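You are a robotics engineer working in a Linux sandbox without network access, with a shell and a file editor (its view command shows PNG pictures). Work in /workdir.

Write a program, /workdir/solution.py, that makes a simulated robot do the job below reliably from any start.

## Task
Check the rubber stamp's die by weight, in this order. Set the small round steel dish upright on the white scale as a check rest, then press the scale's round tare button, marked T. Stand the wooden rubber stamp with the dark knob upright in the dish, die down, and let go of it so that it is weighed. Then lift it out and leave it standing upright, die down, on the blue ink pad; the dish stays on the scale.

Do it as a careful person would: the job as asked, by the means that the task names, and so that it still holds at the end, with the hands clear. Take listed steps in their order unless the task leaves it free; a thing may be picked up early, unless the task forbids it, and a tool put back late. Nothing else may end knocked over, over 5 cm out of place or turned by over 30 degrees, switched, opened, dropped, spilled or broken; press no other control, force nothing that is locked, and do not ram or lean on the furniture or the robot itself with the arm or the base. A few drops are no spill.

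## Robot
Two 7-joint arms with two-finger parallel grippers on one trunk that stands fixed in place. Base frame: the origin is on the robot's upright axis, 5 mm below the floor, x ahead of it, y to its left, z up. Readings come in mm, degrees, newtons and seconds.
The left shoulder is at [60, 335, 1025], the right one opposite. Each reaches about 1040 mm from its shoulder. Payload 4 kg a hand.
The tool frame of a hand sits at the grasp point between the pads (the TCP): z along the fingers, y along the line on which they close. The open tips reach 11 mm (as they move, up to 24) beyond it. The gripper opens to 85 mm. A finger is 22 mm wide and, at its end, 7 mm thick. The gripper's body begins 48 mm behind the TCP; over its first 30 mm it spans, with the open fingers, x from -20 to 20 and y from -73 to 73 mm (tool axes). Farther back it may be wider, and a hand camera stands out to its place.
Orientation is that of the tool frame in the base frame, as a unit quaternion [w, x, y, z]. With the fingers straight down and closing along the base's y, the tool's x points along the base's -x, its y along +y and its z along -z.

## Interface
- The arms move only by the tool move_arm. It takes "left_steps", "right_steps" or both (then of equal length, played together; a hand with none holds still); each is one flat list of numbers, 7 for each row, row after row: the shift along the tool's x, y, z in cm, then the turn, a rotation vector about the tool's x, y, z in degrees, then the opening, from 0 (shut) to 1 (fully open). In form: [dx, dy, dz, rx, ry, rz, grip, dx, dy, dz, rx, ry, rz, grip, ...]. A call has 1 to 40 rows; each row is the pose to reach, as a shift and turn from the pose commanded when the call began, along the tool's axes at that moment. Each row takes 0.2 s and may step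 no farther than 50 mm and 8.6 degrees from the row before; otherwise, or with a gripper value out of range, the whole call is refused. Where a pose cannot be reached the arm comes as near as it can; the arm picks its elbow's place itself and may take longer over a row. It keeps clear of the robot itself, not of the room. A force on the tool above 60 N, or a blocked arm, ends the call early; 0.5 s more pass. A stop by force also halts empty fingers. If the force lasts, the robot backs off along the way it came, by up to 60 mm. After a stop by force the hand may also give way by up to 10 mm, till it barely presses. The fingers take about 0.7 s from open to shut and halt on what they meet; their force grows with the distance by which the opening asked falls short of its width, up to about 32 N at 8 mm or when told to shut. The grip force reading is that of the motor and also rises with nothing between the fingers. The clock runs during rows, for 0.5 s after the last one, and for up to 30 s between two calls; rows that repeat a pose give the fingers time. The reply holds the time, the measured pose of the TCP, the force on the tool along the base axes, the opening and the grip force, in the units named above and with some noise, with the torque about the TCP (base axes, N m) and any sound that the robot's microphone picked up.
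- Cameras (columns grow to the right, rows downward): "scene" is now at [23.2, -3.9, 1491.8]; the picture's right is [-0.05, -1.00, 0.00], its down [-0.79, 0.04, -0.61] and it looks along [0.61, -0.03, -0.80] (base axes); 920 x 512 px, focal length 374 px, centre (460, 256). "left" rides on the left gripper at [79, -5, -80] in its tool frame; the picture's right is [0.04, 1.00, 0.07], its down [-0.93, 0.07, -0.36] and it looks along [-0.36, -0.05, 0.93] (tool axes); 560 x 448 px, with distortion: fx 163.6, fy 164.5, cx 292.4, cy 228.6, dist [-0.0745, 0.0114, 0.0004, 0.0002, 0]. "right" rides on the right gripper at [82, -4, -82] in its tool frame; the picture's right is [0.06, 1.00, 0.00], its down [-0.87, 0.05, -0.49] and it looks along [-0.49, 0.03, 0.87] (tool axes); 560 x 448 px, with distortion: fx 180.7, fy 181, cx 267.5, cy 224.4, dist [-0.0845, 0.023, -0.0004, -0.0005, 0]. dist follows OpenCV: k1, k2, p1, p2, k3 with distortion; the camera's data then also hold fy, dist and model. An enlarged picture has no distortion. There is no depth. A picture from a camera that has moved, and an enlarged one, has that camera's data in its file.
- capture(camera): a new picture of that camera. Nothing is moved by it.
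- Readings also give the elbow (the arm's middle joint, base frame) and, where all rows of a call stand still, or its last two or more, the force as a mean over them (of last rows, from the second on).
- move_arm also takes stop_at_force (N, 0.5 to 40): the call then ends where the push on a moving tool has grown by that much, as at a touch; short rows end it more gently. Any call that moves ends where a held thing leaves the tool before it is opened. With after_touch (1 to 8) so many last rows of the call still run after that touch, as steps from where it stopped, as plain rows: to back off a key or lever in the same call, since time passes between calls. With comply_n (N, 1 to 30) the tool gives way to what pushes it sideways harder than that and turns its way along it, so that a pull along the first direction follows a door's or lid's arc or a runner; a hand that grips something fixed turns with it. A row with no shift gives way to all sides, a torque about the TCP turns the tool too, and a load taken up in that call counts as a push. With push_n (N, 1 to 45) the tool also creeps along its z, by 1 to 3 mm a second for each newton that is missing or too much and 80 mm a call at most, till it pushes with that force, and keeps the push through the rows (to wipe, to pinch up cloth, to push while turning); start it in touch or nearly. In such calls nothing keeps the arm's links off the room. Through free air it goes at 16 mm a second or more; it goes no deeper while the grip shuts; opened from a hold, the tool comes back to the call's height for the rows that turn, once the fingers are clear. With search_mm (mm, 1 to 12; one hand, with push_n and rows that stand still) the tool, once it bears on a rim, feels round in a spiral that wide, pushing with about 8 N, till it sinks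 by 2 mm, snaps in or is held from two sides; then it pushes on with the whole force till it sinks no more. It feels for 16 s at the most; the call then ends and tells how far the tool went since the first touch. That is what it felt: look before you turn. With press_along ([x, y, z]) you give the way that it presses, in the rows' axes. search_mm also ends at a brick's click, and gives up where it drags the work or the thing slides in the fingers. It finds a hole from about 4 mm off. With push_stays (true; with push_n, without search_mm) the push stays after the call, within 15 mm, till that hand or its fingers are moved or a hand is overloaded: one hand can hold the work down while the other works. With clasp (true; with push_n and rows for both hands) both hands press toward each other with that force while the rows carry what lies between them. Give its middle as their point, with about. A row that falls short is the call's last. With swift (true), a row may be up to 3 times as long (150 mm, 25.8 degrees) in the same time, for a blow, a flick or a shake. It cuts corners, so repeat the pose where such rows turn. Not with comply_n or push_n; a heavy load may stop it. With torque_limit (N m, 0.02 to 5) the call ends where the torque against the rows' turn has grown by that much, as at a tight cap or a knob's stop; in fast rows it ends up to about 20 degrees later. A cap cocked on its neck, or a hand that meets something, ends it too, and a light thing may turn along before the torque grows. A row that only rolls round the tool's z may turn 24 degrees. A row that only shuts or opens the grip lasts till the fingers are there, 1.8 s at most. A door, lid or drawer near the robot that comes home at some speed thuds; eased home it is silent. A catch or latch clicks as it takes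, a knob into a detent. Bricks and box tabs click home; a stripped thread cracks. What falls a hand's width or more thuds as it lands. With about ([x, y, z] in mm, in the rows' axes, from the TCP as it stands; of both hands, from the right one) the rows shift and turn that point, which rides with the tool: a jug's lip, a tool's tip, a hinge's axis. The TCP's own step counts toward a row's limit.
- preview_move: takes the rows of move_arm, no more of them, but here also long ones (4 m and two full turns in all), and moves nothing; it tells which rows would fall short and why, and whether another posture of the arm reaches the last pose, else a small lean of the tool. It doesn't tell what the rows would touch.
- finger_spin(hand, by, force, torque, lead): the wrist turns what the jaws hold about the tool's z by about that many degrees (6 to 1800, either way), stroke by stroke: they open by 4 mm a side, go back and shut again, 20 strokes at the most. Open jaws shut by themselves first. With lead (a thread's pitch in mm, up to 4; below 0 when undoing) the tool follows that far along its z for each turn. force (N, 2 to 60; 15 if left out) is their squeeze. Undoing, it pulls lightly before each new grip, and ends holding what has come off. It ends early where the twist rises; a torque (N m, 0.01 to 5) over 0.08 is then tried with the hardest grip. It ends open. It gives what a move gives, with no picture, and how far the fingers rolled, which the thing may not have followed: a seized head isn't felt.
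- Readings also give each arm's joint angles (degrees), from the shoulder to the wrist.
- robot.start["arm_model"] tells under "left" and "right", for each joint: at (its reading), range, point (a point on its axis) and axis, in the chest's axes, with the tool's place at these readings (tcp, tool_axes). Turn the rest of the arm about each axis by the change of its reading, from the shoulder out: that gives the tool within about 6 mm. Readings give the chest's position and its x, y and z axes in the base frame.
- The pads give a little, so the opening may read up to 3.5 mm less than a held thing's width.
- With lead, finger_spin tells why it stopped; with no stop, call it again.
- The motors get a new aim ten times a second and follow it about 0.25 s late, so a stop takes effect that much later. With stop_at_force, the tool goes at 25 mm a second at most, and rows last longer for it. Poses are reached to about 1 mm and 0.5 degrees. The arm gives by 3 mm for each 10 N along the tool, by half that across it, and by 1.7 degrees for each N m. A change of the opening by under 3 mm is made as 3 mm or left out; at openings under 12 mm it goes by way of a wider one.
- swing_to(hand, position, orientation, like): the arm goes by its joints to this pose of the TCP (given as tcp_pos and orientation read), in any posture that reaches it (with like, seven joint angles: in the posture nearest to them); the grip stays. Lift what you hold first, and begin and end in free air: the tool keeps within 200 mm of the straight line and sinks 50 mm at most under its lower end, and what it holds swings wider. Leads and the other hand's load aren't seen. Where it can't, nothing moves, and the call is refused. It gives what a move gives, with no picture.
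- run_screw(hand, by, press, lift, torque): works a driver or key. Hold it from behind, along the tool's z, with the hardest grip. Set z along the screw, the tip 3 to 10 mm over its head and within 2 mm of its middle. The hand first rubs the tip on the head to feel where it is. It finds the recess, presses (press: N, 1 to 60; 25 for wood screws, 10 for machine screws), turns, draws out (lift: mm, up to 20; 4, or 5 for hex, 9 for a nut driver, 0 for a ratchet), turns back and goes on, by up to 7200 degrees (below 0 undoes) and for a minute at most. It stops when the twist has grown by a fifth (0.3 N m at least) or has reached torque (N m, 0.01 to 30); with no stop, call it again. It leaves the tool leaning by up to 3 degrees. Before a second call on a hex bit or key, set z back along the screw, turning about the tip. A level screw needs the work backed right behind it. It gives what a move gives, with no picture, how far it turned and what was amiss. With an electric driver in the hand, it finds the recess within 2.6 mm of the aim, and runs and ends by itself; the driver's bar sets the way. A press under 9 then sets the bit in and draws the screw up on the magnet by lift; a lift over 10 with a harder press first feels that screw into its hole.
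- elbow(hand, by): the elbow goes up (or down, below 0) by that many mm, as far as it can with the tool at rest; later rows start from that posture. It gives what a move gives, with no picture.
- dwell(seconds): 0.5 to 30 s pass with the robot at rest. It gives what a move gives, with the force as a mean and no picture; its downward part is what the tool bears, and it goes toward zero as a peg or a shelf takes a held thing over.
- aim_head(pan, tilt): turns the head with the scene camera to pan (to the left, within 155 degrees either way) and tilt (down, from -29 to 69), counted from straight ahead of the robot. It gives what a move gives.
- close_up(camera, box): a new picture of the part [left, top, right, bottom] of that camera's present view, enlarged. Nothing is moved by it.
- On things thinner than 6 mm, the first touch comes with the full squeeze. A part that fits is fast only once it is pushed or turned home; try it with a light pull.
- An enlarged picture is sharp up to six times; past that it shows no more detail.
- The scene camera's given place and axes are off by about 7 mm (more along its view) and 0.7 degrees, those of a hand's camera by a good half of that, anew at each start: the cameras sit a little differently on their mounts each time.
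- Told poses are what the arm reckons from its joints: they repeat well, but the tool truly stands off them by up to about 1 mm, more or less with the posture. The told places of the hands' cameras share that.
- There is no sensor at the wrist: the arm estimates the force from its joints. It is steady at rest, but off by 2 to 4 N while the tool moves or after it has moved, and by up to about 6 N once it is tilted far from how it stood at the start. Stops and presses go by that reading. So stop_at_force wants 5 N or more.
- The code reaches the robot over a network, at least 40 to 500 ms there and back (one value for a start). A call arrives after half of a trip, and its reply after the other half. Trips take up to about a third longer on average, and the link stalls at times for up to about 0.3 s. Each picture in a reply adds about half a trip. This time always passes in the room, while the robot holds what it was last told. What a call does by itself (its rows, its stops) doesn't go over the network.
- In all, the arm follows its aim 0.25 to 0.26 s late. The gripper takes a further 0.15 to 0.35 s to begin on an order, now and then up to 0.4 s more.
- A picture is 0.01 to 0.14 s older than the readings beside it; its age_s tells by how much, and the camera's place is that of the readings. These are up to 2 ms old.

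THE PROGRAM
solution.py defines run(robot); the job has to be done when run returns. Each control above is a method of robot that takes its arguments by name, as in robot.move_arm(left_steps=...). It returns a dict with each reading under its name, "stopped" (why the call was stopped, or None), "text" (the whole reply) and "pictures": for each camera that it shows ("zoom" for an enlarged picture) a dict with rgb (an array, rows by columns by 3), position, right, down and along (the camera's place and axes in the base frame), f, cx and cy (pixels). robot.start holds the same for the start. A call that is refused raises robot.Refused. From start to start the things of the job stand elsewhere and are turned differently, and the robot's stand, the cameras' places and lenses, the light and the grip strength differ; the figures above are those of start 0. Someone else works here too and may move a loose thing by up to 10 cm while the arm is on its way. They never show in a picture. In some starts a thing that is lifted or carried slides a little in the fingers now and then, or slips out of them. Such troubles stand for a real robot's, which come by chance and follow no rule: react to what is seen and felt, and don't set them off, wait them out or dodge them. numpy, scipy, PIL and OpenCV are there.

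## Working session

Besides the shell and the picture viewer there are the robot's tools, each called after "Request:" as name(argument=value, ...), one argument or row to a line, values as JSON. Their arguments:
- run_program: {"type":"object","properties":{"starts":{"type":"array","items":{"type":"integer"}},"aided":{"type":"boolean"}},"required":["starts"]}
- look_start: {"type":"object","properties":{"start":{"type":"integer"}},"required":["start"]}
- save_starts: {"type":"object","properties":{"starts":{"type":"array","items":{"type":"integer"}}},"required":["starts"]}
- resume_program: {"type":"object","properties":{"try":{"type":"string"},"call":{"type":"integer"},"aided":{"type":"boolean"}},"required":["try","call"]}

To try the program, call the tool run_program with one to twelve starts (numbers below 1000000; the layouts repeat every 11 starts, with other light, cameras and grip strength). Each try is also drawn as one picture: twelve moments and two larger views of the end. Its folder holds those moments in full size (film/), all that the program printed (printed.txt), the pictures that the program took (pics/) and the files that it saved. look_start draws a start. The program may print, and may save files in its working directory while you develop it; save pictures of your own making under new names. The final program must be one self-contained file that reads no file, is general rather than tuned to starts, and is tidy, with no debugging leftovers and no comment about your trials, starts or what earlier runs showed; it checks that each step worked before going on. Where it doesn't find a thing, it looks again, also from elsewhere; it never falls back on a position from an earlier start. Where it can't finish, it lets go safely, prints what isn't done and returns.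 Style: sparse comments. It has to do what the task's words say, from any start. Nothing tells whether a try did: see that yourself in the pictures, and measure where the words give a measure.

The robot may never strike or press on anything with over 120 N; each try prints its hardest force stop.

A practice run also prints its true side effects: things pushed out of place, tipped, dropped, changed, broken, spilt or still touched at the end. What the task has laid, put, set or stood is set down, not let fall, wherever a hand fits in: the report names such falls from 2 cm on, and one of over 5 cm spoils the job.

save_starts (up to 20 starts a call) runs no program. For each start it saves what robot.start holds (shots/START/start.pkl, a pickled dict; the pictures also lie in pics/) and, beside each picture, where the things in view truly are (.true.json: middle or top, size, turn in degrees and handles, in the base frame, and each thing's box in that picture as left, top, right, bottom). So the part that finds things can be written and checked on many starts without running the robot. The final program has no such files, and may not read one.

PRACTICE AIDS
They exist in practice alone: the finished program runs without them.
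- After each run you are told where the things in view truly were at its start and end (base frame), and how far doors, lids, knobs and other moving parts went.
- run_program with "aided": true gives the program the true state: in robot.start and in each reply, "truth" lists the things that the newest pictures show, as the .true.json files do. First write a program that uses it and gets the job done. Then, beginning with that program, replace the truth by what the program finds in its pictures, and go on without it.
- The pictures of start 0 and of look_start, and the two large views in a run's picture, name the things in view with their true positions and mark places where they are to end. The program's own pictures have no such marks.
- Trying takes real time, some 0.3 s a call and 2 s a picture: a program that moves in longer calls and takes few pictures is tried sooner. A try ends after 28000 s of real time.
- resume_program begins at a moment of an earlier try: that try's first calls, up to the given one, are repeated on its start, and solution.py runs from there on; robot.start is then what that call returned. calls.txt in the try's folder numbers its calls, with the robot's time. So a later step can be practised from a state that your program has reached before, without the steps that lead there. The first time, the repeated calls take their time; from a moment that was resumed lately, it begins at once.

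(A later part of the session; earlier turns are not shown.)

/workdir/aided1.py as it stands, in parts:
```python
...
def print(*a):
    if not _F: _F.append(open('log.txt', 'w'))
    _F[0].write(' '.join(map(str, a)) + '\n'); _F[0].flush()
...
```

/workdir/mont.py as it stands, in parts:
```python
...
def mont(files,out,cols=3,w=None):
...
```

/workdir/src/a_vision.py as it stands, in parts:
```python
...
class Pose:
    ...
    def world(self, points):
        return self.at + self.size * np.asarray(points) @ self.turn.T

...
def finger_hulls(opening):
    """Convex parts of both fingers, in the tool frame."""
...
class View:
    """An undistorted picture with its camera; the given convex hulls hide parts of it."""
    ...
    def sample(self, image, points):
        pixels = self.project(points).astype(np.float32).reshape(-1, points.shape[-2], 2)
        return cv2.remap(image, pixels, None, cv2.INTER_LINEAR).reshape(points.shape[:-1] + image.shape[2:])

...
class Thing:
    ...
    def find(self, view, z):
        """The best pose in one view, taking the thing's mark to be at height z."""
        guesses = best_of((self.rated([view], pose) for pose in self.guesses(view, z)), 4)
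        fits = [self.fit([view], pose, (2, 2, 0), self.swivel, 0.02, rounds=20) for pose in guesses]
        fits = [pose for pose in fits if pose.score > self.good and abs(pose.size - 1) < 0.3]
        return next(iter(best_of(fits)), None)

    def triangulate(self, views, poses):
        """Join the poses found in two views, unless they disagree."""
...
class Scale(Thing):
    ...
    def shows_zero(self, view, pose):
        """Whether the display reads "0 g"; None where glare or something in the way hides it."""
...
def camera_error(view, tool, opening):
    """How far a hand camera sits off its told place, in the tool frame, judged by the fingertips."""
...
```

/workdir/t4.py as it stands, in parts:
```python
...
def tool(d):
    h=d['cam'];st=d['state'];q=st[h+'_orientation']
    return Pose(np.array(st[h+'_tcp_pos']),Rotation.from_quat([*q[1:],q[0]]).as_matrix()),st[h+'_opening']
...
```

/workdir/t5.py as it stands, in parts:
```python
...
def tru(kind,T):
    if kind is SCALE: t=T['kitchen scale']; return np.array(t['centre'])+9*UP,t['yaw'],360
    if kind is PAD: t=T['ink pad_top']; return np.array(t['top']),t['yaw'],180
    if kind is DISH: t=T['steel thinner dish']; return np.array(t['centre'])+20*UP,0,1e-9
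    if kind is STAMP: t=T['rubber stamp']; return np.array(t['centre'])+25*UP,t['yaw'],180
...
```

```bash
cd /workdir && cat aided1.py && cat util.py mont.py show.py
```

```text
import numpy as np, cv2, pickle, json
from scipy.spatial.transform import Rotation as Rot
UP = np.array([0., 0, 1])
SH = {'left': np.array([60., 335, 1025]), 'right': np.array([60., -335, 1025])}
def quat(q): return Rot.from_quat([*q[1:], q[0]]).as_matrix()
def att(yaw, tilt=0):
    return Rot.from_euler('ZY', [yaw, -tilt], degrees=True).as_matrix() @ np.diag([1., -1, -1])
def project(p, X):
    X = np.asarray(X, float) - p['position']
    z = X @ p['along']; x = X @ p['right'] / z; y = X @ p['down'] / z
    if p.get('dist') is not None:
        k1, k2, p1, p2, k3 = p['dist']; r = x*x + y*y
        g = 1 + k1*r + k2*r*r + k3*r**3
        x, y = x*g + 2*p1*x*y + p2*(r + 2*x*x), y*g + p1*(r + 2*y*y) + 2*p2*x*y
    return np.stack([p['cx'] + p['f']*x, p['cy'] + p.get('fy', p['f'])*y], -1)
def az(h, P): return np.degrees(np.arctan2(P[1]-SH[h][1], P[0]-SH[h][0]))
def wrap(a, p=360): return (a + p/2) % p - p/2

_F = []
def print(*a):
    if not _F: _F.append(open('log.txt', 'w'))
    _F[0].write(' '.join(map(str, a)) + '\n'); _F[0].flush()
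def run(robot):
    DATA = []
    try: job(robot, DATA)
    finally: pickle.dump(DATA, open('data.pkl', 'wb'))

def job(robot, DATA):
    S = {'r': robot.start, 'left': 1, 'right': 1}
    T = {}
    def note(r):
        for t in r.get('truth') or []: T[t['name'] + ('_top' if 'top' in t else '')] = t
    note(robot.start)
    def pose(h): return np.array(S['r'][h+'_tcp_pos']), quat(S['r'][h+'_orientation'])
    mount = {}
    for h in SH:
        P, M = pose(h); p = robot.start['pictures'][h]
        mount[h] = {**p, 'position': M.T @ (p['position'] - P), **{k: M.T @ p[k] for k in ('right', 'down', 'along')}}
    def cam(h):
        if h == 'scene': return S['scene']
        P, M = pose(h); p = mount[h]
        return {**p, 'position': M @ p['position'] + P, **{k: M @ p[k] for k in ('right', 'down', 'along')}}
    def log(tag, h, r):
        extra = [l for l in r['text'].split('\n') if not l.startswith(('left', 'right', 'time', 'chest', 'head'))]
        print(f"{r['time']:.1f}", tag, h[0], r[h+'_tcp_pos'], 'F', r[h+'_wrist_force'], 'o', r[h+'_opening'], r[h+'_gripper_force'], 'J', np.round(r[h+'_joint angles']).astype(int), 'E', np.round(r[h+'_elbow']), (r['stopped'] or '')[:90], [e for e in extra if e != r['stopped']] or '')
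        note(r)
        if r[h+'_gripper_force'] > 10:
            t = T['rubber stamp' if h == 'left' else 'steel thinner dish']; P, M = pose(h)
            print('      in hand', np.round(M.T @ (t['centre'] - P), 1), round(wrap(t['yaw'] - np.degrees(np.arctan2(M[1, 0], M[0, 0])))), t['tilt'], t['centre'])
    def go(tag, h, P=None, M=None, g=None, step=35, hold=0, **k):
        p0, M0 = pose(h)
        if g is not None: S[h] = g
        d = np.zeros(3) if P is None else M0.T @ (np.array(P) - p0)
        w = np.zeros(3) if M is None else Rot.from_matrix(M0.T @ M).as_rotvec(degrees=True)
        n = int(min(40-hold, max(1, np.ceil(np.linalg.norm(d)/step), np.ceil(np.linalg.norm(w)/7))))
        rows = []
        for i in list(range(1, n+1)) + [n]*hold: rows += [*(d*i/n/10), *(w*i/n), S[h]]
        r = S['r'] = robot.move_arm(**{h+'_steps': [float(x) for x in rows]}, **k)
        log(tag, h, r)
        return r
    def zoom(tag, h, X, rad):
        pic = cam(h)
        u = project(pic, X); d = (np.array(X) - pic['position']) @ pic['along']; s = rad*pic['f']/d
        H, W = pic['rgb'].shape[:2]
        r = robot.close_up(camera=h, box=[float(max(0, u[0]-s)), float(max(0, u[1]-s)), float(min(W, u[0]+s)), float(min(H, u[1]+s))])
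        note(r)
        DATA.append(dict(tag=tag, cam=h, pic=r['pictures']['zoom'], truth=dict(T), state={k: v for k, v in S['r'].items() if k.startswith(('left', 'right'))}))
        print('   see', tag, [(n[:8], T[n].get('centre', T[n].get('top')), T[n].get('yaw'), T[n].get('tilt')) for n in ('steel thinner dish', 'rubber stamp') if n in T])
    def park(h):
        sg = 1 if h == 'left' else -1
        q = Rot.from_matrix(att(-sg*10, 10)).as_quat()
        r = S['r'] = robot.swing_to(hand=h, position=[260, sg*300, 920], orientation=[float(q[3]), *map(float, q[:3])], like=[10, 0, 0, 120, 0, 50, 0])
        log('park', h, r)
    C = lambda n: np.array(T[n].get('centre', T[n].get('top')))
    park('left'); park('right')
    r = S['r'] = robot.aim_head(pan=0, tilt=47); print(list(r['pictures']))
    r = robot.capture(camera='scene'); note(r); S['scene'] = r['pictures']['scene']
    DATA.append(dict(tag='scene', cam='scene', pic=S['scene'], truth=dict(T)))
    for y in (400, -300): zoom('survey', 'scene', [700, y, 750], 230)
    sc = C('kitchen scale'); z0 = T['kitchen scale']['foot_top_z'][0]; zs = T['kitchen scale']['foot_top_z'][1]
    h = 'right'
    go('over scale', h, np.array([sc[0], sc[1], z0+130]) - 90*att(az(h, sc))[:, 0], att(az(h, sc), 25)); zoom('scale', h, sc, 170)
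    for i in range(3):
        di = C('steel thinner dish'); M = att(az(h, di), 30)
        go('over dish', h, [di[0], di[1], z0+110] - 60*att(az(h, di))[:, 0], M, g=1); zoom('dish', h, di, 160)
        if np.linalg.norm(di - C('steel thinner dish')) > 3: continue
        G = np.array([di[0], di[1], z0+42]) + 44*M[:, 1] - 5*att(az(h, di))[:, 0]
        go('pre', h, G + 45*UP, M, g=.45); zoom('dish_near', h, di, 90)
        if np.linalg.norm(di - C('steel thinner dish')) < 3: break
    go('down', h, G, M, step=10); zoom('dish_at', h, di, 80)
    go('close', h, g=0)
    go('lift', h, G + 40*UP, step=8); zoom('dish_held', h, di + 40*UP, 80)
    sc = C('kitchen scale'); M2 = att(az(h, sc), 30)
    G2 = np.array([sc[0], sc[1], zs+42]) + 44*M2[:, 1] - 5*att(az(h, sc))[:, 0]
    go('carry', h, G2 + 22*UP, M2, step=22); zoom('dish_held2', h, sc + 50*UP, 90)
    go('low', h, G2 + 6*UP, M2, step=5)
    go('touch', h, G2 - 8*UP, step=1, stop_at_force=5)
    go('open', h, g=.4); zoom('dish_set', h, sc + 30*UP, 90)
    go('up', h, pose(h)[0] + 70*UP, step=15)
    bt = C('kitchen scale tare button') + 2*UP; M = att(az(h, bt), 20)
    B = bt - M @ [-9, 0, 24]
    go('over button', h, B + 90*UP, M, g=1); zoom('scale_dish', h, sc, 160); zoom('button', h, bt, 100)
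    go('pre', h, B + 60*UP, M, g=0, hold=3)
    go('pre', h, B + 10*UP, M, step=15); zoom('button_near', h, bt, 50)
    go('press', h, B - 10*UP, step=1, stop_at_force=7); zoom('button_pressed', h, bt, 100); print(T['kitchen scale tare button'], B)
    go('up', h, B + 90*UP, step=15); go('open', h, g=1); zoom('tared', h, bt, 100); zoom('tared_scene', 'scene', sc, 130)
    go('back', h, [330, -330, 950], att(0, 20))
    h = 'left'
    for i in range(3):
        st = C('rubber stamp'); y1 = az(h, st); M = att(y1, 30)
        G = np.array([st[0], st[1], z0+65]) - 5*M[:, 2]
        go('over stamp', h, G + 80*UP - 70*att(y1)[:, 0], M, g=1); zoom('stamp', h, st, 150)
        if np.linalg.norm(st - C('rubber stamp')) > 3: continue
        go('pre', h, G + 45*UP, M, g=.75); zoom('stamp_near', h, st, 70)
        if np.linalg.norm(st - C('rubber stamp')) < 3: break
    go('down', h, G, M, step=10); zoom('stamp_at', h, st, 60)
    go('close', h, g=0); zoom('stamp_closed', h, st, 60)
    go('lift', h, G + 80*UP, step=10); zoom('stamp_held', h, st + 80*UP, 60)
    di = C('steel thinner dish'); pad = C('ink pad_top')
    need = wrap(T['ink pad_top']['yaw'] - T['rubber stamp']['yaw'] - (az(h, pad) - y1), 180)
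    y2 = az(h, di) + np.clip(need/2, -40, 40); M = att(y2, 30)
    G = np.array([di[0], di[1], zs+3+65]) - 5*M[:, 2]
    go('carry', h, G + 58*UP, M, step=22); zoom('stamp_over_dish', h, di + 30*UP, 90); zoom('held_scene', 'scene', di + 50*UP, 100)
    go('low', h, G + 8*UP, M, step=8)
    go('touch', h, G - 10*UP, step=1, stop_at_force=5); print(G)
    go('open', h, g=.75); zoom('stamp_set', h, di + 20*UP, 70)
    go('up', h, G + 70*UP, step=15, g=1); zoom('weighed', h, sc, 160); zoom('weighed_scene', 'scene', sc, 130)
    y3 = az(h, di) - np.clip(need/2, -40, 40); M = att(y3, 30); st = C('rubber stamp')
    G = st + 26*UP - 5*M[:, 2]
    go('pre', h, G + 45*UP, M, g=.75); zoom('stamp_in_dish', h, st, 70)
    go('down', h, G, M, step=10)
    go('close', h, g=0)
    go('lift', h, G + 58*UP, step=10); zoom('stamp_held2', h, st + 58*UP, 60)
    pad = C('ink pad_top'); M = att(y3 + wrap(T['ink pad_top']['yaw'] - T['rubber stamp']['yaw'] + y3 - az(h, pad), 180) - y3 + az(h, pad), 30)
    for i in range(3):
        pad = C('ink pad_top'); G = pad + 65*UP - 5*M[:, 2]
        go('carry', h, G + 65*UP, M, step=22); zoom('stamp_over_pad', h, pad + 20*UP, 100)
        if np.linalg.norm(pad - C('ink pad_top')) < 3: break
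    go('low', h, G + 8*UP, M, step=8); zoom('stamp_low_pad', h, pad + 20*UP, 80)
    go('touch', h, G - 10*UP, step=1, stop_at_force=5); print(G)
    go('open', h, g=.6)
    go('up', h, G + 70*UP, step=15); zoom('stamp_on_pad', h, pad + 20*UP, 90)
    go('back', h, [330, 300, 950], att(0, 20)); zoom('end_scene', 'scene', pad, 100)
import json,pickle,numpy as np,cv2
def project(p, X):
    X = np.asarray(X, float) - p['position']
    z = X @ p['along']; x = X @ p['right'] / z; y = X @ p['down'] / z
    if p.get('dist') is not None:
        k1, k2, p1, p2, k3 = p['dist']; r = x*x + y*y
        g = 1 + k1*r + k2*r*r + k3*r**3
        x, y = x*g + 2*p1*x*y + p2*(r + 2*x*x), y*g + p1*(r + 2*y*y) + 2*p2*x*y
    return np.stack([p['cx'] + p['f']*x, p['cy'] + p.get('fy', p['f'])*y], -1)
def truth(s):
    T={}
    for k in (s,s%11,s%11+11,s%11+22):
      for c in ('scene','left','right'):
        try:
          for t in json.load(open(f'shots/{k}/pics/000_{c}.true.json'))['things']:
            T.setdefault(t['name']+('_top' if 'top' in t else ''),t)
        except FileNotFoundError: pass
    return T
def start(s): return pickle.load(open(f'shots/{s}/start.pkl','rb'))
def loadpic(f):
    p=json.load(open(f[:-4]+'.json')); p={k:(np.array(v) if isinstance(v,list) else v) for k,v in p.items()}
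    p['rgb']=cv2.imread(f)[:,:,::-1].copy(); return p
import cv2,sys,numpy as np
def mont(files,out,cols=3,w=None):
    ims=[cv2.imread(f) if isinstance(f,str) else f for f in files]
    if w: ims=[cv2.resize(i,(w,int(i.shape[0]*w/i.shape[1])),interpolation=cv2.INTER_AREA) for i in ims]
    H=max(i.shape[0] for i in ims);W=max(i.shape[1] for i in ims)
    rows=(len(ims)+cols-1)//cols
    M=np.zeros((rows*H,cols*W,3),np.uint8)
    for k,i in enumerate(ims):
        M[k//cols*H:k//cols*H+i.shape[0],k%cols*W:k%cols*W+i.shape[1]]=i
        if isinstance(files[k],str):
            p=files[k].split('/')
            cv2.putText(M,(p[-3] if len(p)>2 else '')+' '+p[-1][:-4],(k%cols*W+4,k//cols*H+14),0,.45,(0,255,255),1)
    cv2.imwrite(out,M)
if __name__=='__main__':
    mont(sys.argv[4:],sys.argv[1],int(sys.argv[2]),int(sys.argv[3]))
import pickle,sys,cv2,re,numpy as np
from mont import mont
pat=sys.argv[1]; cols=int(sys.argv[2]); w=int(sys.argv[3]); ims=[]
for run in sys.argv[4:]:
    for i,d in enumerate(pickle.load(open(run+'/data.pkl','rb'))):
        if re.fullmatch(pat,d['tag']):
            im=d['pic']['rgb'][:,:,::-1]
            if im.shape[1]>600 and d['tag'] not in('scene','survey'): im=im[:,140:780]
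            im=cv2.resize(im,(w,im.shape[0]*w//im.shape[1]),interpolation=cv2.INTER_AREA)
            cv2.putText(im,f"{run.split('start')[-1]} {i} {d['tag']}",(3,12),0,.42,(0,255,255),1); ims.append(im)
mont(ims,'v/a.png',cols)
```

```bash
cd /workdir && cat t4.py t5.py t6.py && cat runs/005_start4/log.txt | cut -c1-200 && ls runs/005_start4 runs
```

```text
import sys,pickle,time; sys.path.insert(0,'src')
from a_vision import *
np.set_printoptions(precision=1,suppress=True,linewidth=200)
def tool(d):
    h=d['cam'];st=d['state'];q=st[h+'_orientation']
    return Pose(np.array(st[h+'_tcp_pos']),Rotation.from_quat([*q[1:],q[0]]).as_matrix()),st[h+'_opening']
if __name__=='__main__':
  A=[]
  for s in range(1,11):
    D=pickle.load(open(f'runs/005_start{s}/data.pkl','rb'));o=[]
    for d in D:
        if d['tag'] in ('dish','button','stamp_near','weighed'):
            T,w=tool(d); q,e=camera_error(View(d['pic']),T,w); o.append(f"{d['tag'][:6]} {q:.2f} {e}"); A.append(e)
    print(s,' | '.join(o))
  print(np.mean(A,0),np.std(A,0))
from t4 import *
def tru(kind,T):
    if kind is SCALE: t=T['kitchen scale']; return np.array(t['centre'])+9*UP,t['yaw'],360
    if kind is PAD: t=T['ink pad_top']; return np.array(t['top']),t['yaw'],180
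    if kind is DISH: t=T['steel thinner dish']; return np.array(t['centre'])+20*UP,0,1e-9
    if kind is STAMP: t=T['rubber stamp']; return np.array(t['centre'])+25*UP,t['yaw'],180
def rep(kind,p,T,M=np.eye(3)):
    if p is None: return f'{kind.name} NONE'
    x,yaw,per=tru(kind,T); return f'{kind.name} {(p.world(kind.mark)-x)@M} y{wrap(p.yaw-yaw,per):.0f} t{p.tilt:.0f} s{p.size:.3f} q{p.score:.2f}'
if __name__=='__main__':
  for s in range(1,11):
    D=pickle.load(open(f'runs/005_start{s}/data.pkl','rb'));o=[]
    L={d['tag']:d for d in D}
    err={h:camera_error(View(L[t]['pic']),*tool(L[t]))[1] for h,t in (('right','dish'),('left','weighed'))}
    def V(tag):
        d=L[tag];T,w=tool(d); return View(d['pic'],T.turn@err[d['cam']],[T.world(h) for h in finger_hulls(w)])
    t0=time.time()
    for kind,a,b in ((SCALE,'scale','scale_dish'),(DISH,'dish','dish_near'),(STAMP,'stamp','stamp_near')):
        vs=[V(a),V(b)]; z=tru(kind,L[a]['truth'])[0][2]+6
        ps=[kind.find(v,z) for v in vs]
        if None in ps: o.append('|'.join(rep(kind,p,L[a]['truth']) for p in ps)); continue
        o.append(rep(kind,kind.triangulate(vs,ps),L[a]['truth']))
    print(s,' ; '.join(o),round(time.time()-t0,1))
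from t5 import *
for s in range(1,11):
    D=pickle.load(open(f'runs/005_start{s}/data.pkl','rb'));o=[]
    S=[d for d in D if d['tag']=='survey']; vs=[View(d['pic']) for d in S];t0=time.time()
    for kind in (SCALE,DISH,STAMP,PAD):
        g=kind.good; kind.good=0.2
        for v in vs:
            p=kind.find(v,tru(kind,S[0]['truth'])[0][2]+6)
            if p: o.append(f'{kind.name} {apart(p.world(kind.mark),tru(kind,S[0]["truth"])[0]):.0f} t{p.tilt:.0f} s{p.size:.2f} q{p.score:.2f}')
        kind.good=g
    print(s,' ; '.join(o),round(time.time()-t0,1))
7.4 park l [259.9, 300.4, 920.3] F [0.3, -1.9, 0.0] o 85.2 0.2 J [-14 -12 -17 143  -8  38  13] E [ -26.  314. 1437.]  
15.6 park r [259.9, -299.9, 920.2] F [1.8, -1.1, 0.8] o 85.2 0.0 J [-11 -12 -15 144  -7  38  11] E [ -25. -319. 1437.]  
[]
   see survey [('steel th', [821.0, -362.0, 777.0], 0.0, 0), ('rubber s', [641.0, 209.0, 796.0], 25.0, 0)]
   see survey [('steel th', [821.0, -362.0, 777.0], 0.0, 0), ('rubber s', [641.0, 209.0, 796.0], 25.0, 0)]
22.0 over scale r [625.8, -65.7, 885.8] F [0.3, -0.9, -0.5] o 85.2 0.1 J [ 13  38 -19  92  26  28 -21] E [ 313. -278. 1357.]  
   see scale [('steel th', [821.0, -362.0, 777.0], 0.0, 0), ('rubber s', [641.0, 209.0, 796.0], 25.0, 0)]
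25.0 over dish r [762.2, -358.9, 868.1] F [0.8, -0.6, -0.2] o 85.2 0.1 J [-11  46 -15  81  23  25 -17] E [ 355. -392. 1318.]  
   see dish [('steel th', [821.0, -362.0, 777.0], 0.0, 0), ('rubber s', [641.0, 209.0, 796.0], 25.0, 0)]
27.9 pre r [815.0, -406.2, 843.9] F [-0.7, -1.6, -1.5] o 38.4 0.1 J [-15  55 -17  68  22  30 -10] E [ 389. -425. 1269.]  
   see dish_near [('steel th', [821.0, -362.0, 777.0], 0.0, 0), ('rubber s', [641.0, 209.0, 796.0], 25.0, 0)]
29.9 down r [814.3, -405.1, 798.5] F [0.4, 0.6, -2.1] o 38.4 0.1 J [-14  58 -15  70  23  24 -11] E [ 404. -421. 1249.]  
   see dish_at [('steel th', [821.0, -362.0, 777.0], 0.0, 0), ('rubber s', [641.0, 209.0, 796.0], 25.0, 0)]
32.5 close r [814.5, -406.4, 799.6] F [0.7, 0.6, -0.3] o 6.5 59.4 J [-14  58 -16  70  23  24 -11] E [ 404. -424. 1249.]  
      in hand [ -7.  -40.6  22.1] 2 0 [821.0, -366.0, 777.0]
34.2 lift r [814.1, -405.6, 838.1] F [1.2, -1.0, -2.0] o 5.6 58.6 J [-15  55 -17  69  22  29 -10] E [ 391. -422. 1268.]  
      in hand [ -7.8 -39.9  24.3] 1 2 [821.0, -366.0, 813.0]
   see dish_held [('steel th', [821.0, -365.0, 813.0], 0.0, 2), ('rubber s', [641.0, 209.0, 796.0], 25.0, 0)]
38.6 carry r [721.5, -68.0, 838.9] F [1.2, -0.4, -1.8] o 5.3 58.0 J [ 10  50 -18  80  27  23 -16] E [ 376. -277. 1297.]  
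      in hand [ -6.2 -40.6  26.3] 1 6 [711.0, -28.0, 813.0]
   see dish_held2 [('steel th', [711.0, -28.0, 814.0], 26.0, 6), ('rubber s', [641.0, 209.0, 796.0], 25.0, 0)]
40.4 low r [723.3, -67.0, 824.1] F [-0.9, -1.0, 0.4] o 5.3 58.1 J [ 11  51 -17  80  27  22 -16] E [ 383. -273. 1289.]  
      in hand [ -5.7 -40.5  25.8] 1 6 [713.0, -27.0, 799.0]
42.6 touch r [723.0, -67.9, 823.7] F [-0.3, -1.8, -0.9] o 5.3 58.2 J [ 11  51 -17  81  27  21 -16] E [ 382. -273. 1289.] stopped in row 8 (right hand): the force on the tool changed by as much as was 
      in hand [ -6.1 -40.7  25.1] 1 6 [712.0, -28.0, 799.0]
44.1 open r [723.0, -67.8, 823.7] F [0.1, -1.0, -1.7] o 34.1 0.1 J [ 11  51 -17  81  27  21 -16] E [ 382. -273. 1289.]  
   see dish_set [('steel th', [713.0, -28.0, 795.0], 24.0, 0), ('rubber s', [641.0, 209.0, 796.0], 25.0, 0)]
46.3 up r [723.1, -67.1, 894.2] F [0.7, 0.2, -1.3] o 34.1 0.1 J [  9  46 -21  77  25  30 -13] E [ 358. -288. 1319.]  
48.2 over button r [687.6, 73.6, 892.7] F [-0.5, -0.3, -0.8] o 85.2 0.0 J [ 24  56 -22  52  23  56 -11] E [ 379. -192. 1262.]  
   see scale_dish [('steel th', [713.0, -28.0, 795.0], 24.0, 0), ('rubber s', [641.0, 209.0, 796.0], 25.0, 0)]
   see button [('steel th', [713.0, -28.0, 795.0], 24.0, 0), ('rubber s', [641.0, 209.0, 796.0], 25.0, 0)]
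51.1 pre r [688.3, 74.2, 864.9] F [-0.3, -1.6, -1.9] o 0.0 43.6 J [ 24  57 -22  54  23  52 -12] E [ 384. -191. 1254.]  
      in hand [-56.9  99.3  53.3] -9 0 [713.0, -28.0, 795.0]
52.9 pre r [688.3, 74.5, 813.5] F [0.4, -0.2, -1.7] o 0.0 43.0 J [ 24  61 -21  57  25  46 -13] E [ 396. -186. 1233.]  
      in hand [-39.3  99.4   5. ] -9 0 [713.0, -28.0, 795.0]
   see button_near [('steel th', [713.0, -28.0, 795.0], 24.0, 0), ('rubber s', [641.0, 209.0, 796.0], 25.0, 0)]
57.1 press r [689.0, 74.3, 803.6] F [0.9, -1.4, 0.3] o 0.0 51.1 J [ 24  61 -21  57  25  45 -14] E [ 399. -185. 1228.] stopped in row 16 (right hand): the force on the tool changed by as much as was as
      in hand [-36.4  98.8  -4.5] -9 0 [713.0, -28.0, 795.0]
   see button_pressed [('steel th', [713.0, -28.0, 795.0], 24.0, 0), ('rubber s', [641.0, 209.0, 796.0], 25.0, 0)]
{'name': 'kitchen scale tare button', 'centre': [688.0, 74.0, 776.0], 'handles': [[688.0, 74.0, 777.0]], 'moves': 'slides', 'axis': [0.0, 0.0, -1.0], 'now': -0.0, 'shut_open': [0.0, 2.0]} [688.2084415
59.6 up r [687.7, 74.4, 893.2] F [1.4, 0.9, -0.6] o 0.0 43.7 J [ 24  56 -22  52  23  55 -11] E [ 379. -194. 1263.]  
      in hand [-66.2  99.9  80. ] -9 0 [713.0, -28.0, 795.0]
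61.5 open r [687.8, 74.3, 893.1] F [1.5, 0.9, -0.6] o 85.2 0.1 J [ 24  56 -22  52  23  55 -11] E [ 379. -194. 1263.]  
   see tared [('steel th', [713.0, -28.0, 795.0], 24.0, 0), ('rubber s', [641.0, 209.0, 796.0], 25.0, 0)]
   see tared_scene [('steel th', [713.0, -28.0, 795.0], 24.0, 0), ('rubber s', [641.0, 209.0, 796.0], 25.0, 0)]
66.1 back r [329.9, -329.6, 950.7] F [1.6, -0.2, -1.6] o 85.2 0.0 J [ -6 -11  -4 140  -3  31   4] E [ -23. -327. 1437.]  
68.9 over stamp l [570.6, 224.4, 906.2] F [-2.0, -0.9, 0.5] o 85.2 0.1 J [  3  23 -10 116  18  11 -16] E [ 225.  326. 1412.]  
   see stamp [('steel th', [713.0, -28.0, 795.0], 24.0, 0), ('rubber s', [641.0, 209.0, 796.0], 25.0, 0)]
70.6 pre l [638.8, 209.7, 872.0] F [-1.0, -0.7, 0.2] o 64.5 0.1 J [  7  33  -7 106  19  11 -17] E [ 290.  309. 1376.]  
   see stamp_near [('steel th', [713.0, -28.0, 795.0], 24.0, 0), ('rubber s', [641.0, 209.0, 796.0], 25.0, 0)]
72.6 down l [638.0, 209.8, 826.8] F [-0.4, -1.4, 0.9] o 64.5 0.0 J [  9  38  -3 108  20   4 -18] E [ 318.  294. 1355.]  
   see stamp_at [('steel th', [713.0, -28.0, 795.0], 24.0, 0), ('rubber s', [641.0, 209.0, 796.0], 25.0, 0)]
74.6 close l [637.9, 209.7, 826.7] F [-0.3, -1.2, 1.0] o 27.6 60.7 J [  9  38  -3 108  20   4 -18] E [ 318.  294. 1355.]  
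      in hand [-12.6   0.   28.2] 37 0 [641.0, 209.0, 796.0]
   see stamp_closed [('steel th', [713.0, -28.0, 795.0], 24.0, 0), ('rubber s', [641.0, 209.0, 796.0], 25.0, 0)]
77.3 lift l [639.1, 209.4, 906.8] F [-0.9, -1.5, -1.3] o 27.6 60.5 J [  4  30 -11 104  17  17 -15] E [ 271.  321. 1389.]  
      in hand [-12.1  -0.4  28.6] 37 0 [643.0, 209.0, 876.0]
   see stamp_held [('steel th', [713.0, -28.0, 795.0], 24.0, 0), ('rubber s', [643.0, 209.0, 875.0], 25.0, 0)]
80.8 carry l [710.4, -27.1, 903.4] F [-2.2, 0.2, 0.8] o 27.6 60.9 J [ 18  49 -20  70  21  35  -7] E [ 361.  241. 1304.]  
      in hand [-13.5  -0.7  28.5] 38 0 [713.0, -28.0, 872.0]
   see stamp_over_dish [('steel th', [713.0, -28.0, 795.0], 24.0, 0), ('rubber s', [714.0, -28.0, 872.0], 4.0, 0)]
   see held_scene [('steel th', [713.0, -28.0, 795.0], 24.0, 0), ('rubber s', [713.0, -28.0, 873.0], 4.0, 0)]
83.6 low l [710.5, -26.8, 855.9] F [-1.3, -0.8, 0.1] o 27.6 61.1 J [ 18  52 -18  72  22  29  -9] E [ 375.  231. 1286.]  
      in hand [-13.1  -0.3  28.1] 38 0 [713.0, -28.0, 825.0]
86.8 touch l [710.9, -26.6, 848.7] F [-0.9, 0.2, 1.2] o 27.6 60.6 J [ 18  52 -18  72  22  28  -9] E [ 377.  230. 1283.] stopped in row 12 (left hand): the force on the tool changed by as much as was a
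      in hand [-12.4  -0.5  28.3] 38 0 [714.0, -28.0, 818.0]
[710.920506   -26.61230237 847.33012702]
88.3 open l [710.9, -26.7, 848.7] F [-1.0, 0.2, 0.7] o 63.5 0.1 J [ 18  52 -18  72  22  28  -9] E [ 377.  230. 1283.]  
   see stamp_set [('steel th', [713.0, -28.0, 795.0], 24.0, 0), ('rubber s', [714.0, -28.0, 818.0], 4.0, 0)]
90.3 up l [711.0, -25.8, 918.0] F [-1.3, -0.6, 0.9] o 85.2 0.0 J [ 17  48 -20  68  20  38  -6] E [ 359.  243. 1308.]  
   see weighed [('steel th', [713.0, -28.0, 795.0], 24.0, 0), ('rubber s', [714.0, -28.0, 818.0], 4.0, 0)]
   see weighed_scene [('steel th', [713.0, -28.0, 795.0], 24.0, 0), ('rubber s', [714.0, -28.0, 818.0], 4.0, 0)]
92.1 pre l [711.9, -26.9, 893.0] F [-0.1, -2.4, 1.5] o 64.5 0.1 J [ 24  48 -12  70  21  33 -19] E [ 349.  208. 1305.]  
   see stamp_in_dish [('steel th', [713.0, -28.0, 795.0], 24.0, 0), ('rubber s', [714.0, -28.0, 818.0], 4.0, 0)]
94.1 down l [711.8, -27.3, 847.9] F [-2.3, -1.1, -0.3] o 64.5 0.0 J [ 25  52  -9  72  22  28 -21] E [ 360.  195. 1287.]  
95.7 close l [711.8, -27.2, 847.8] F [-2.3, -1.1, -0.2] o 27.3 60.1 J [ 25  52  -9  72  22  28 -21] E [ 360.  195. 1287.]  
      in hand [-12.9  -0.2  26.9] 28 0 [714.0, -28.0, 818.0]
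97.6 lift l [711.9, -27.1, 906.8] F [-1.2, -0.7, 0.5] o 27.3 60.6 J [ 24  48 -12  69  20  35 -19] E [ 345.  209. 1310.]  
      in hand [-13.5  -0.   27.8] 28 0 [714.0, -28.0, 876.0]
   see stamp_held2 [('steel th', [713.0, -28.0, 795.0], 24.0, 0), ('rubber s', [714.0, -28.0, 876.0], 4.0, 0)]
101.8 carry l [599.0, 269.5, 906.1] F [-0.7, -1.3, -1.7] o 27.3 61.0 J [ -2  26 -10 112  17  14 -14] E [ 239.  342. 1405.]  
      in hand [-13.1   0.2  27.2] 28 0 [601.0, 269.0, 876.0]
   see stamp_over_pad [('steel th', [713.0, -28.0, 795.0], 24.0, 0), ('rubber s', [601.0, 269.0, 876.0], 21.0, 0)]
104.4 low l [599.9, 269.2, 848.1] F [-0.2, -2.3, -0.4] o 27.3 60.6 J [  4  32  -3 116  18   2 -16] E [ 282.  320. 1382.]  
      in hand [-15.2  -0.1  30.6] 27 0 [602.0, 269.0, 814.0]
   see stamp_low_pad [('steel th', [713.0, -28.0, 795.0], 24.0, 0), ('rubber s', [602.0, 269.0, 814.0], 20.0, 0)]
107.2 touch l [600.3, 269.3, 844.2] F [-0.5, -1.8, 0.7] o 27.3 60.2 J [  4  32  -2 116  18   1 -16] E [ 285.  319. 1380.] stopped in row 9 (left hand): the force on the tool changed by as much as was 
      in hand [-15.6   0.1  30.5] 27 0 [602.0, 269.0, 810.0]
[599.52095067 269.32297739 840.33012702]
108.9 open l [600.4, 269.2, 844.1] F [-0.3, -1.9, 0.5] o 50.8 0.1 J [  4  32  -2 116  18   2 -16] E [ 285.  319. 1380.]  
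110.6 up l [599.1, 269.2, 910.3] F [-1.7, -2.1, 0.9] o 50.8 0.1 J [ -2  25 -10 112  16  14 -14] E [ 236.  341. 1407.]  
   see stamp_on_pad [('steel th', [713.0, -28.0, 795.0], 24.0, 0), ('rubber s', [603.0, 269.0, 810.0], 20.0, 0)]
113.2 back l [329.4, 300.3, 948.4] F [1.1, -1.9, 0.4] o 50.8 0.1 J [ -4 -11 -12 140   1  30  -8] E [ -20.  329. 1438.]  
   see end_scene [('steel th', [713.0, -28.0, 795.0], 24.0, 0), ('rubber s', [603.0, 269.0, 810.0], 20.0, 0)]
runs:
003_start0
004_start0
005_start1
005_start10
005_start2
005_start3
005_start4
005_start5
005_start6
005_start7
005_start8
005_start9
006_start10

runs/005_start4:
calls.txt
data.pkl
film
film.png
log.txt
pics
printed.txt
solution.py
```

```bash
cd /workdir && python show.py '.*' 6 260 runs/005_start4
```

```text
(no output)
```

View /workdir/v/a.png

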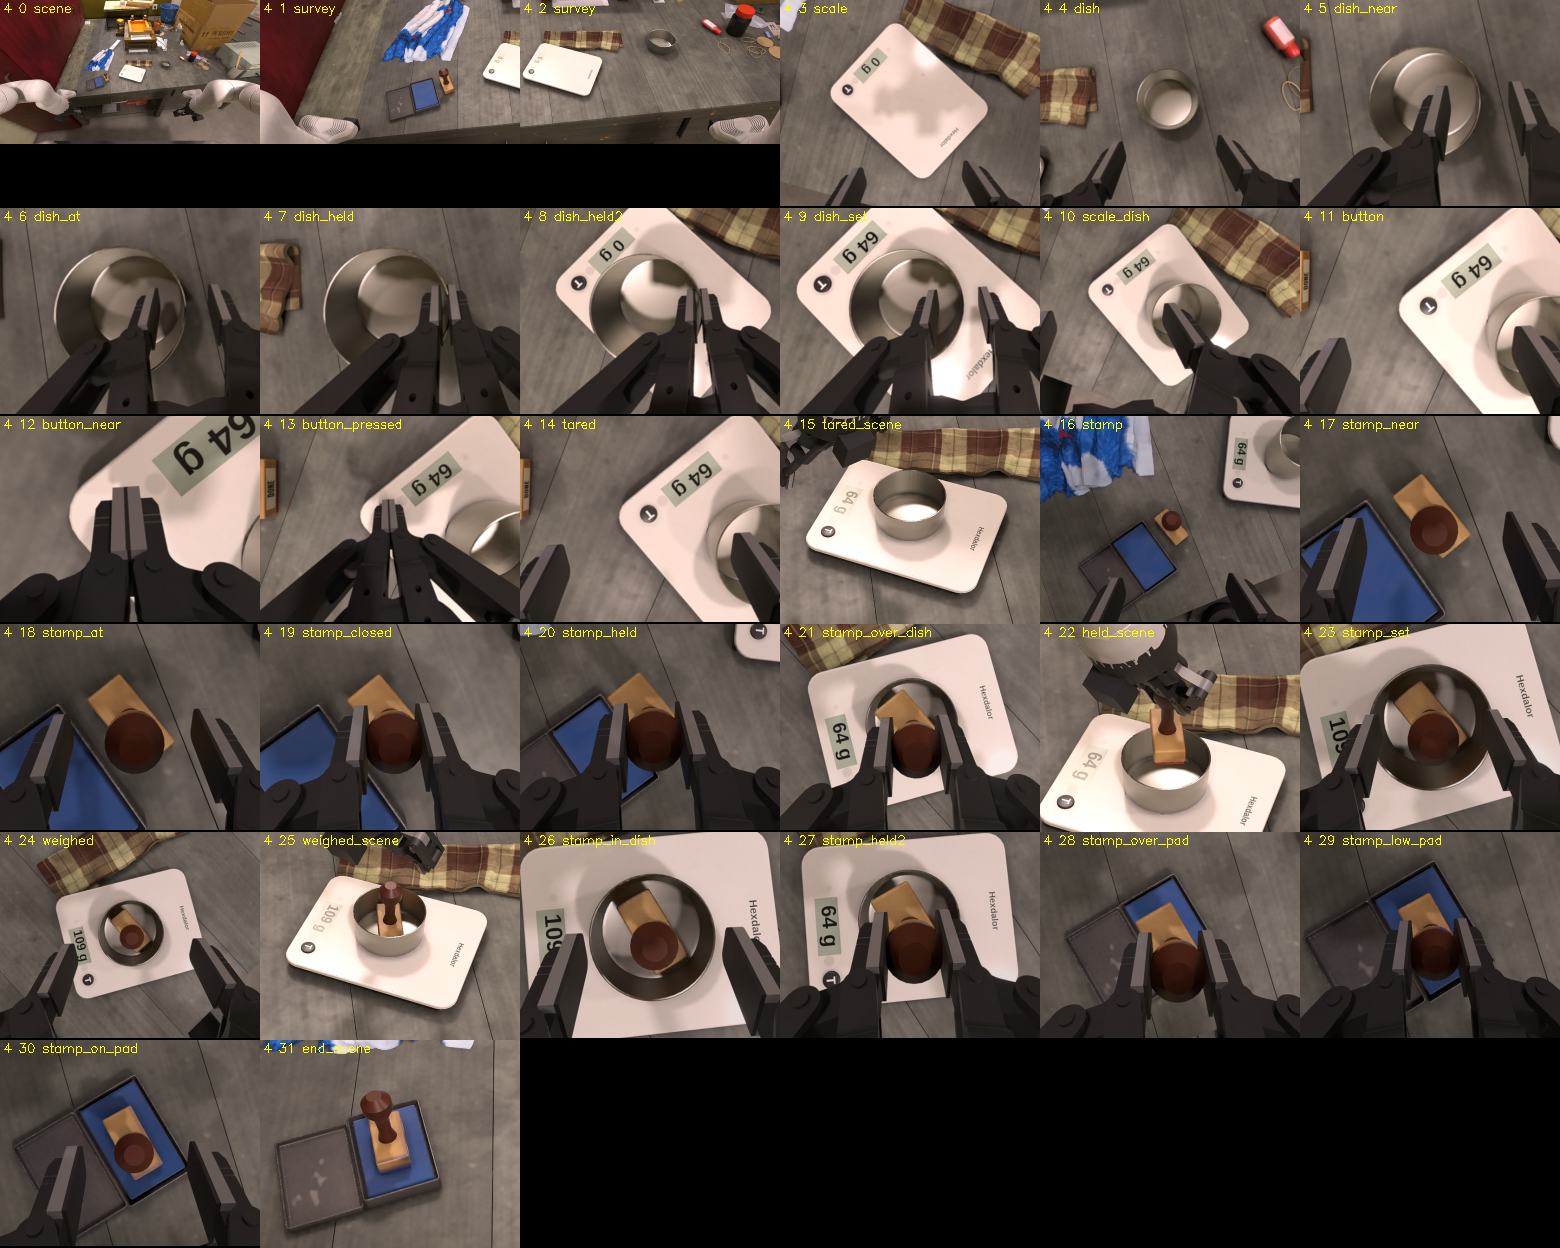

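```bash
cd /workdir && cat > t8.py <<'EOF'
from t5 import *
from mont import mont
def load(s):
    D=pickle.load(open(f'runs/005_start{s}/data.pkl','rb'))
    L={d['tag']:d for d in D}
    err={h:camera_error(View(L[t]['pic']),*tool(L[t]))[1] for h,t in (('right','dish'),('left','weighed'))}
    def V(tag):
        d=L[tag]
        if d['cam']=='scene': return View(d['pic'])
        T,w=tool(d); return View(d['pic'],T.turn@err[d['cam']],[T.world(h) for h in finger_hulls(w)])
    return L,V
if __name__=='__main__':
  ims=[]
  for s in range(1,11):
    L,V=load(s); o=[]
    vs=[V('scale'),V('scale_dish')]; z=tru(SCALE,L['scale']['truth'])[0][2]
    sc=SCALE.triangulate(vs,[SCALE.find(v,z) for v in vs])
    for tag in ('scale','scale_dish','button','tared','weighed','tared_scene','weighed_scene'):
        v=V(tag); p=sc
        if 'scene' in tag: p=SCALE.find(v,z)
        if p is None: o.append('noscale'); ims.append(np.zeros((120,300,3),np.uint8)); continue
        r=SCALE.shows_zero(v,p); o.append(str(r))
        x,y=np.meshgrid(np.arange(-37.5,37.5,.25),np.arange(15,-15,-.25))
        im=v.sample(v.rgb,p.world(SCALE.display+np.dstack([x,y,0*x])))[:,:,::-1].copy(); cv2.putText(im,str(r),(2,12),0,.5,(0,0,255),1); ims.append(im)
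    print(s,o)
  mont(ims,'v/a.png',7,200)
EOF
python t8.py
```

```text
1 ['None', 'None', 'None', 'None', 'False', 'False', 'None']
2 ['True', 'False', 'False', 'False', 'False', 'False', 'False']
3 ['True', 'False', 'False', 'False', 'False', 'True', 'False']
4 ['True', 'False', 'False', 'False', 'None', 'False', 'False']
5 ['False', 'False', 'False', 'False', 'False', 'False', 'False']
6 ['False', 'False', 'False', 'True', 'None', 'True', 'False']
7 ['True', 'None', 'None', 'None', 'None', 'False', 'False']
8 ['True', 'False', 'False', 'True', 'None', 'None', 'None']
9 ['True', 'False', 'False', 'True', 'False', 'True', 'False']
10 ['True', 'False', 'False', 'True', 'None', 'True', 'True']
```

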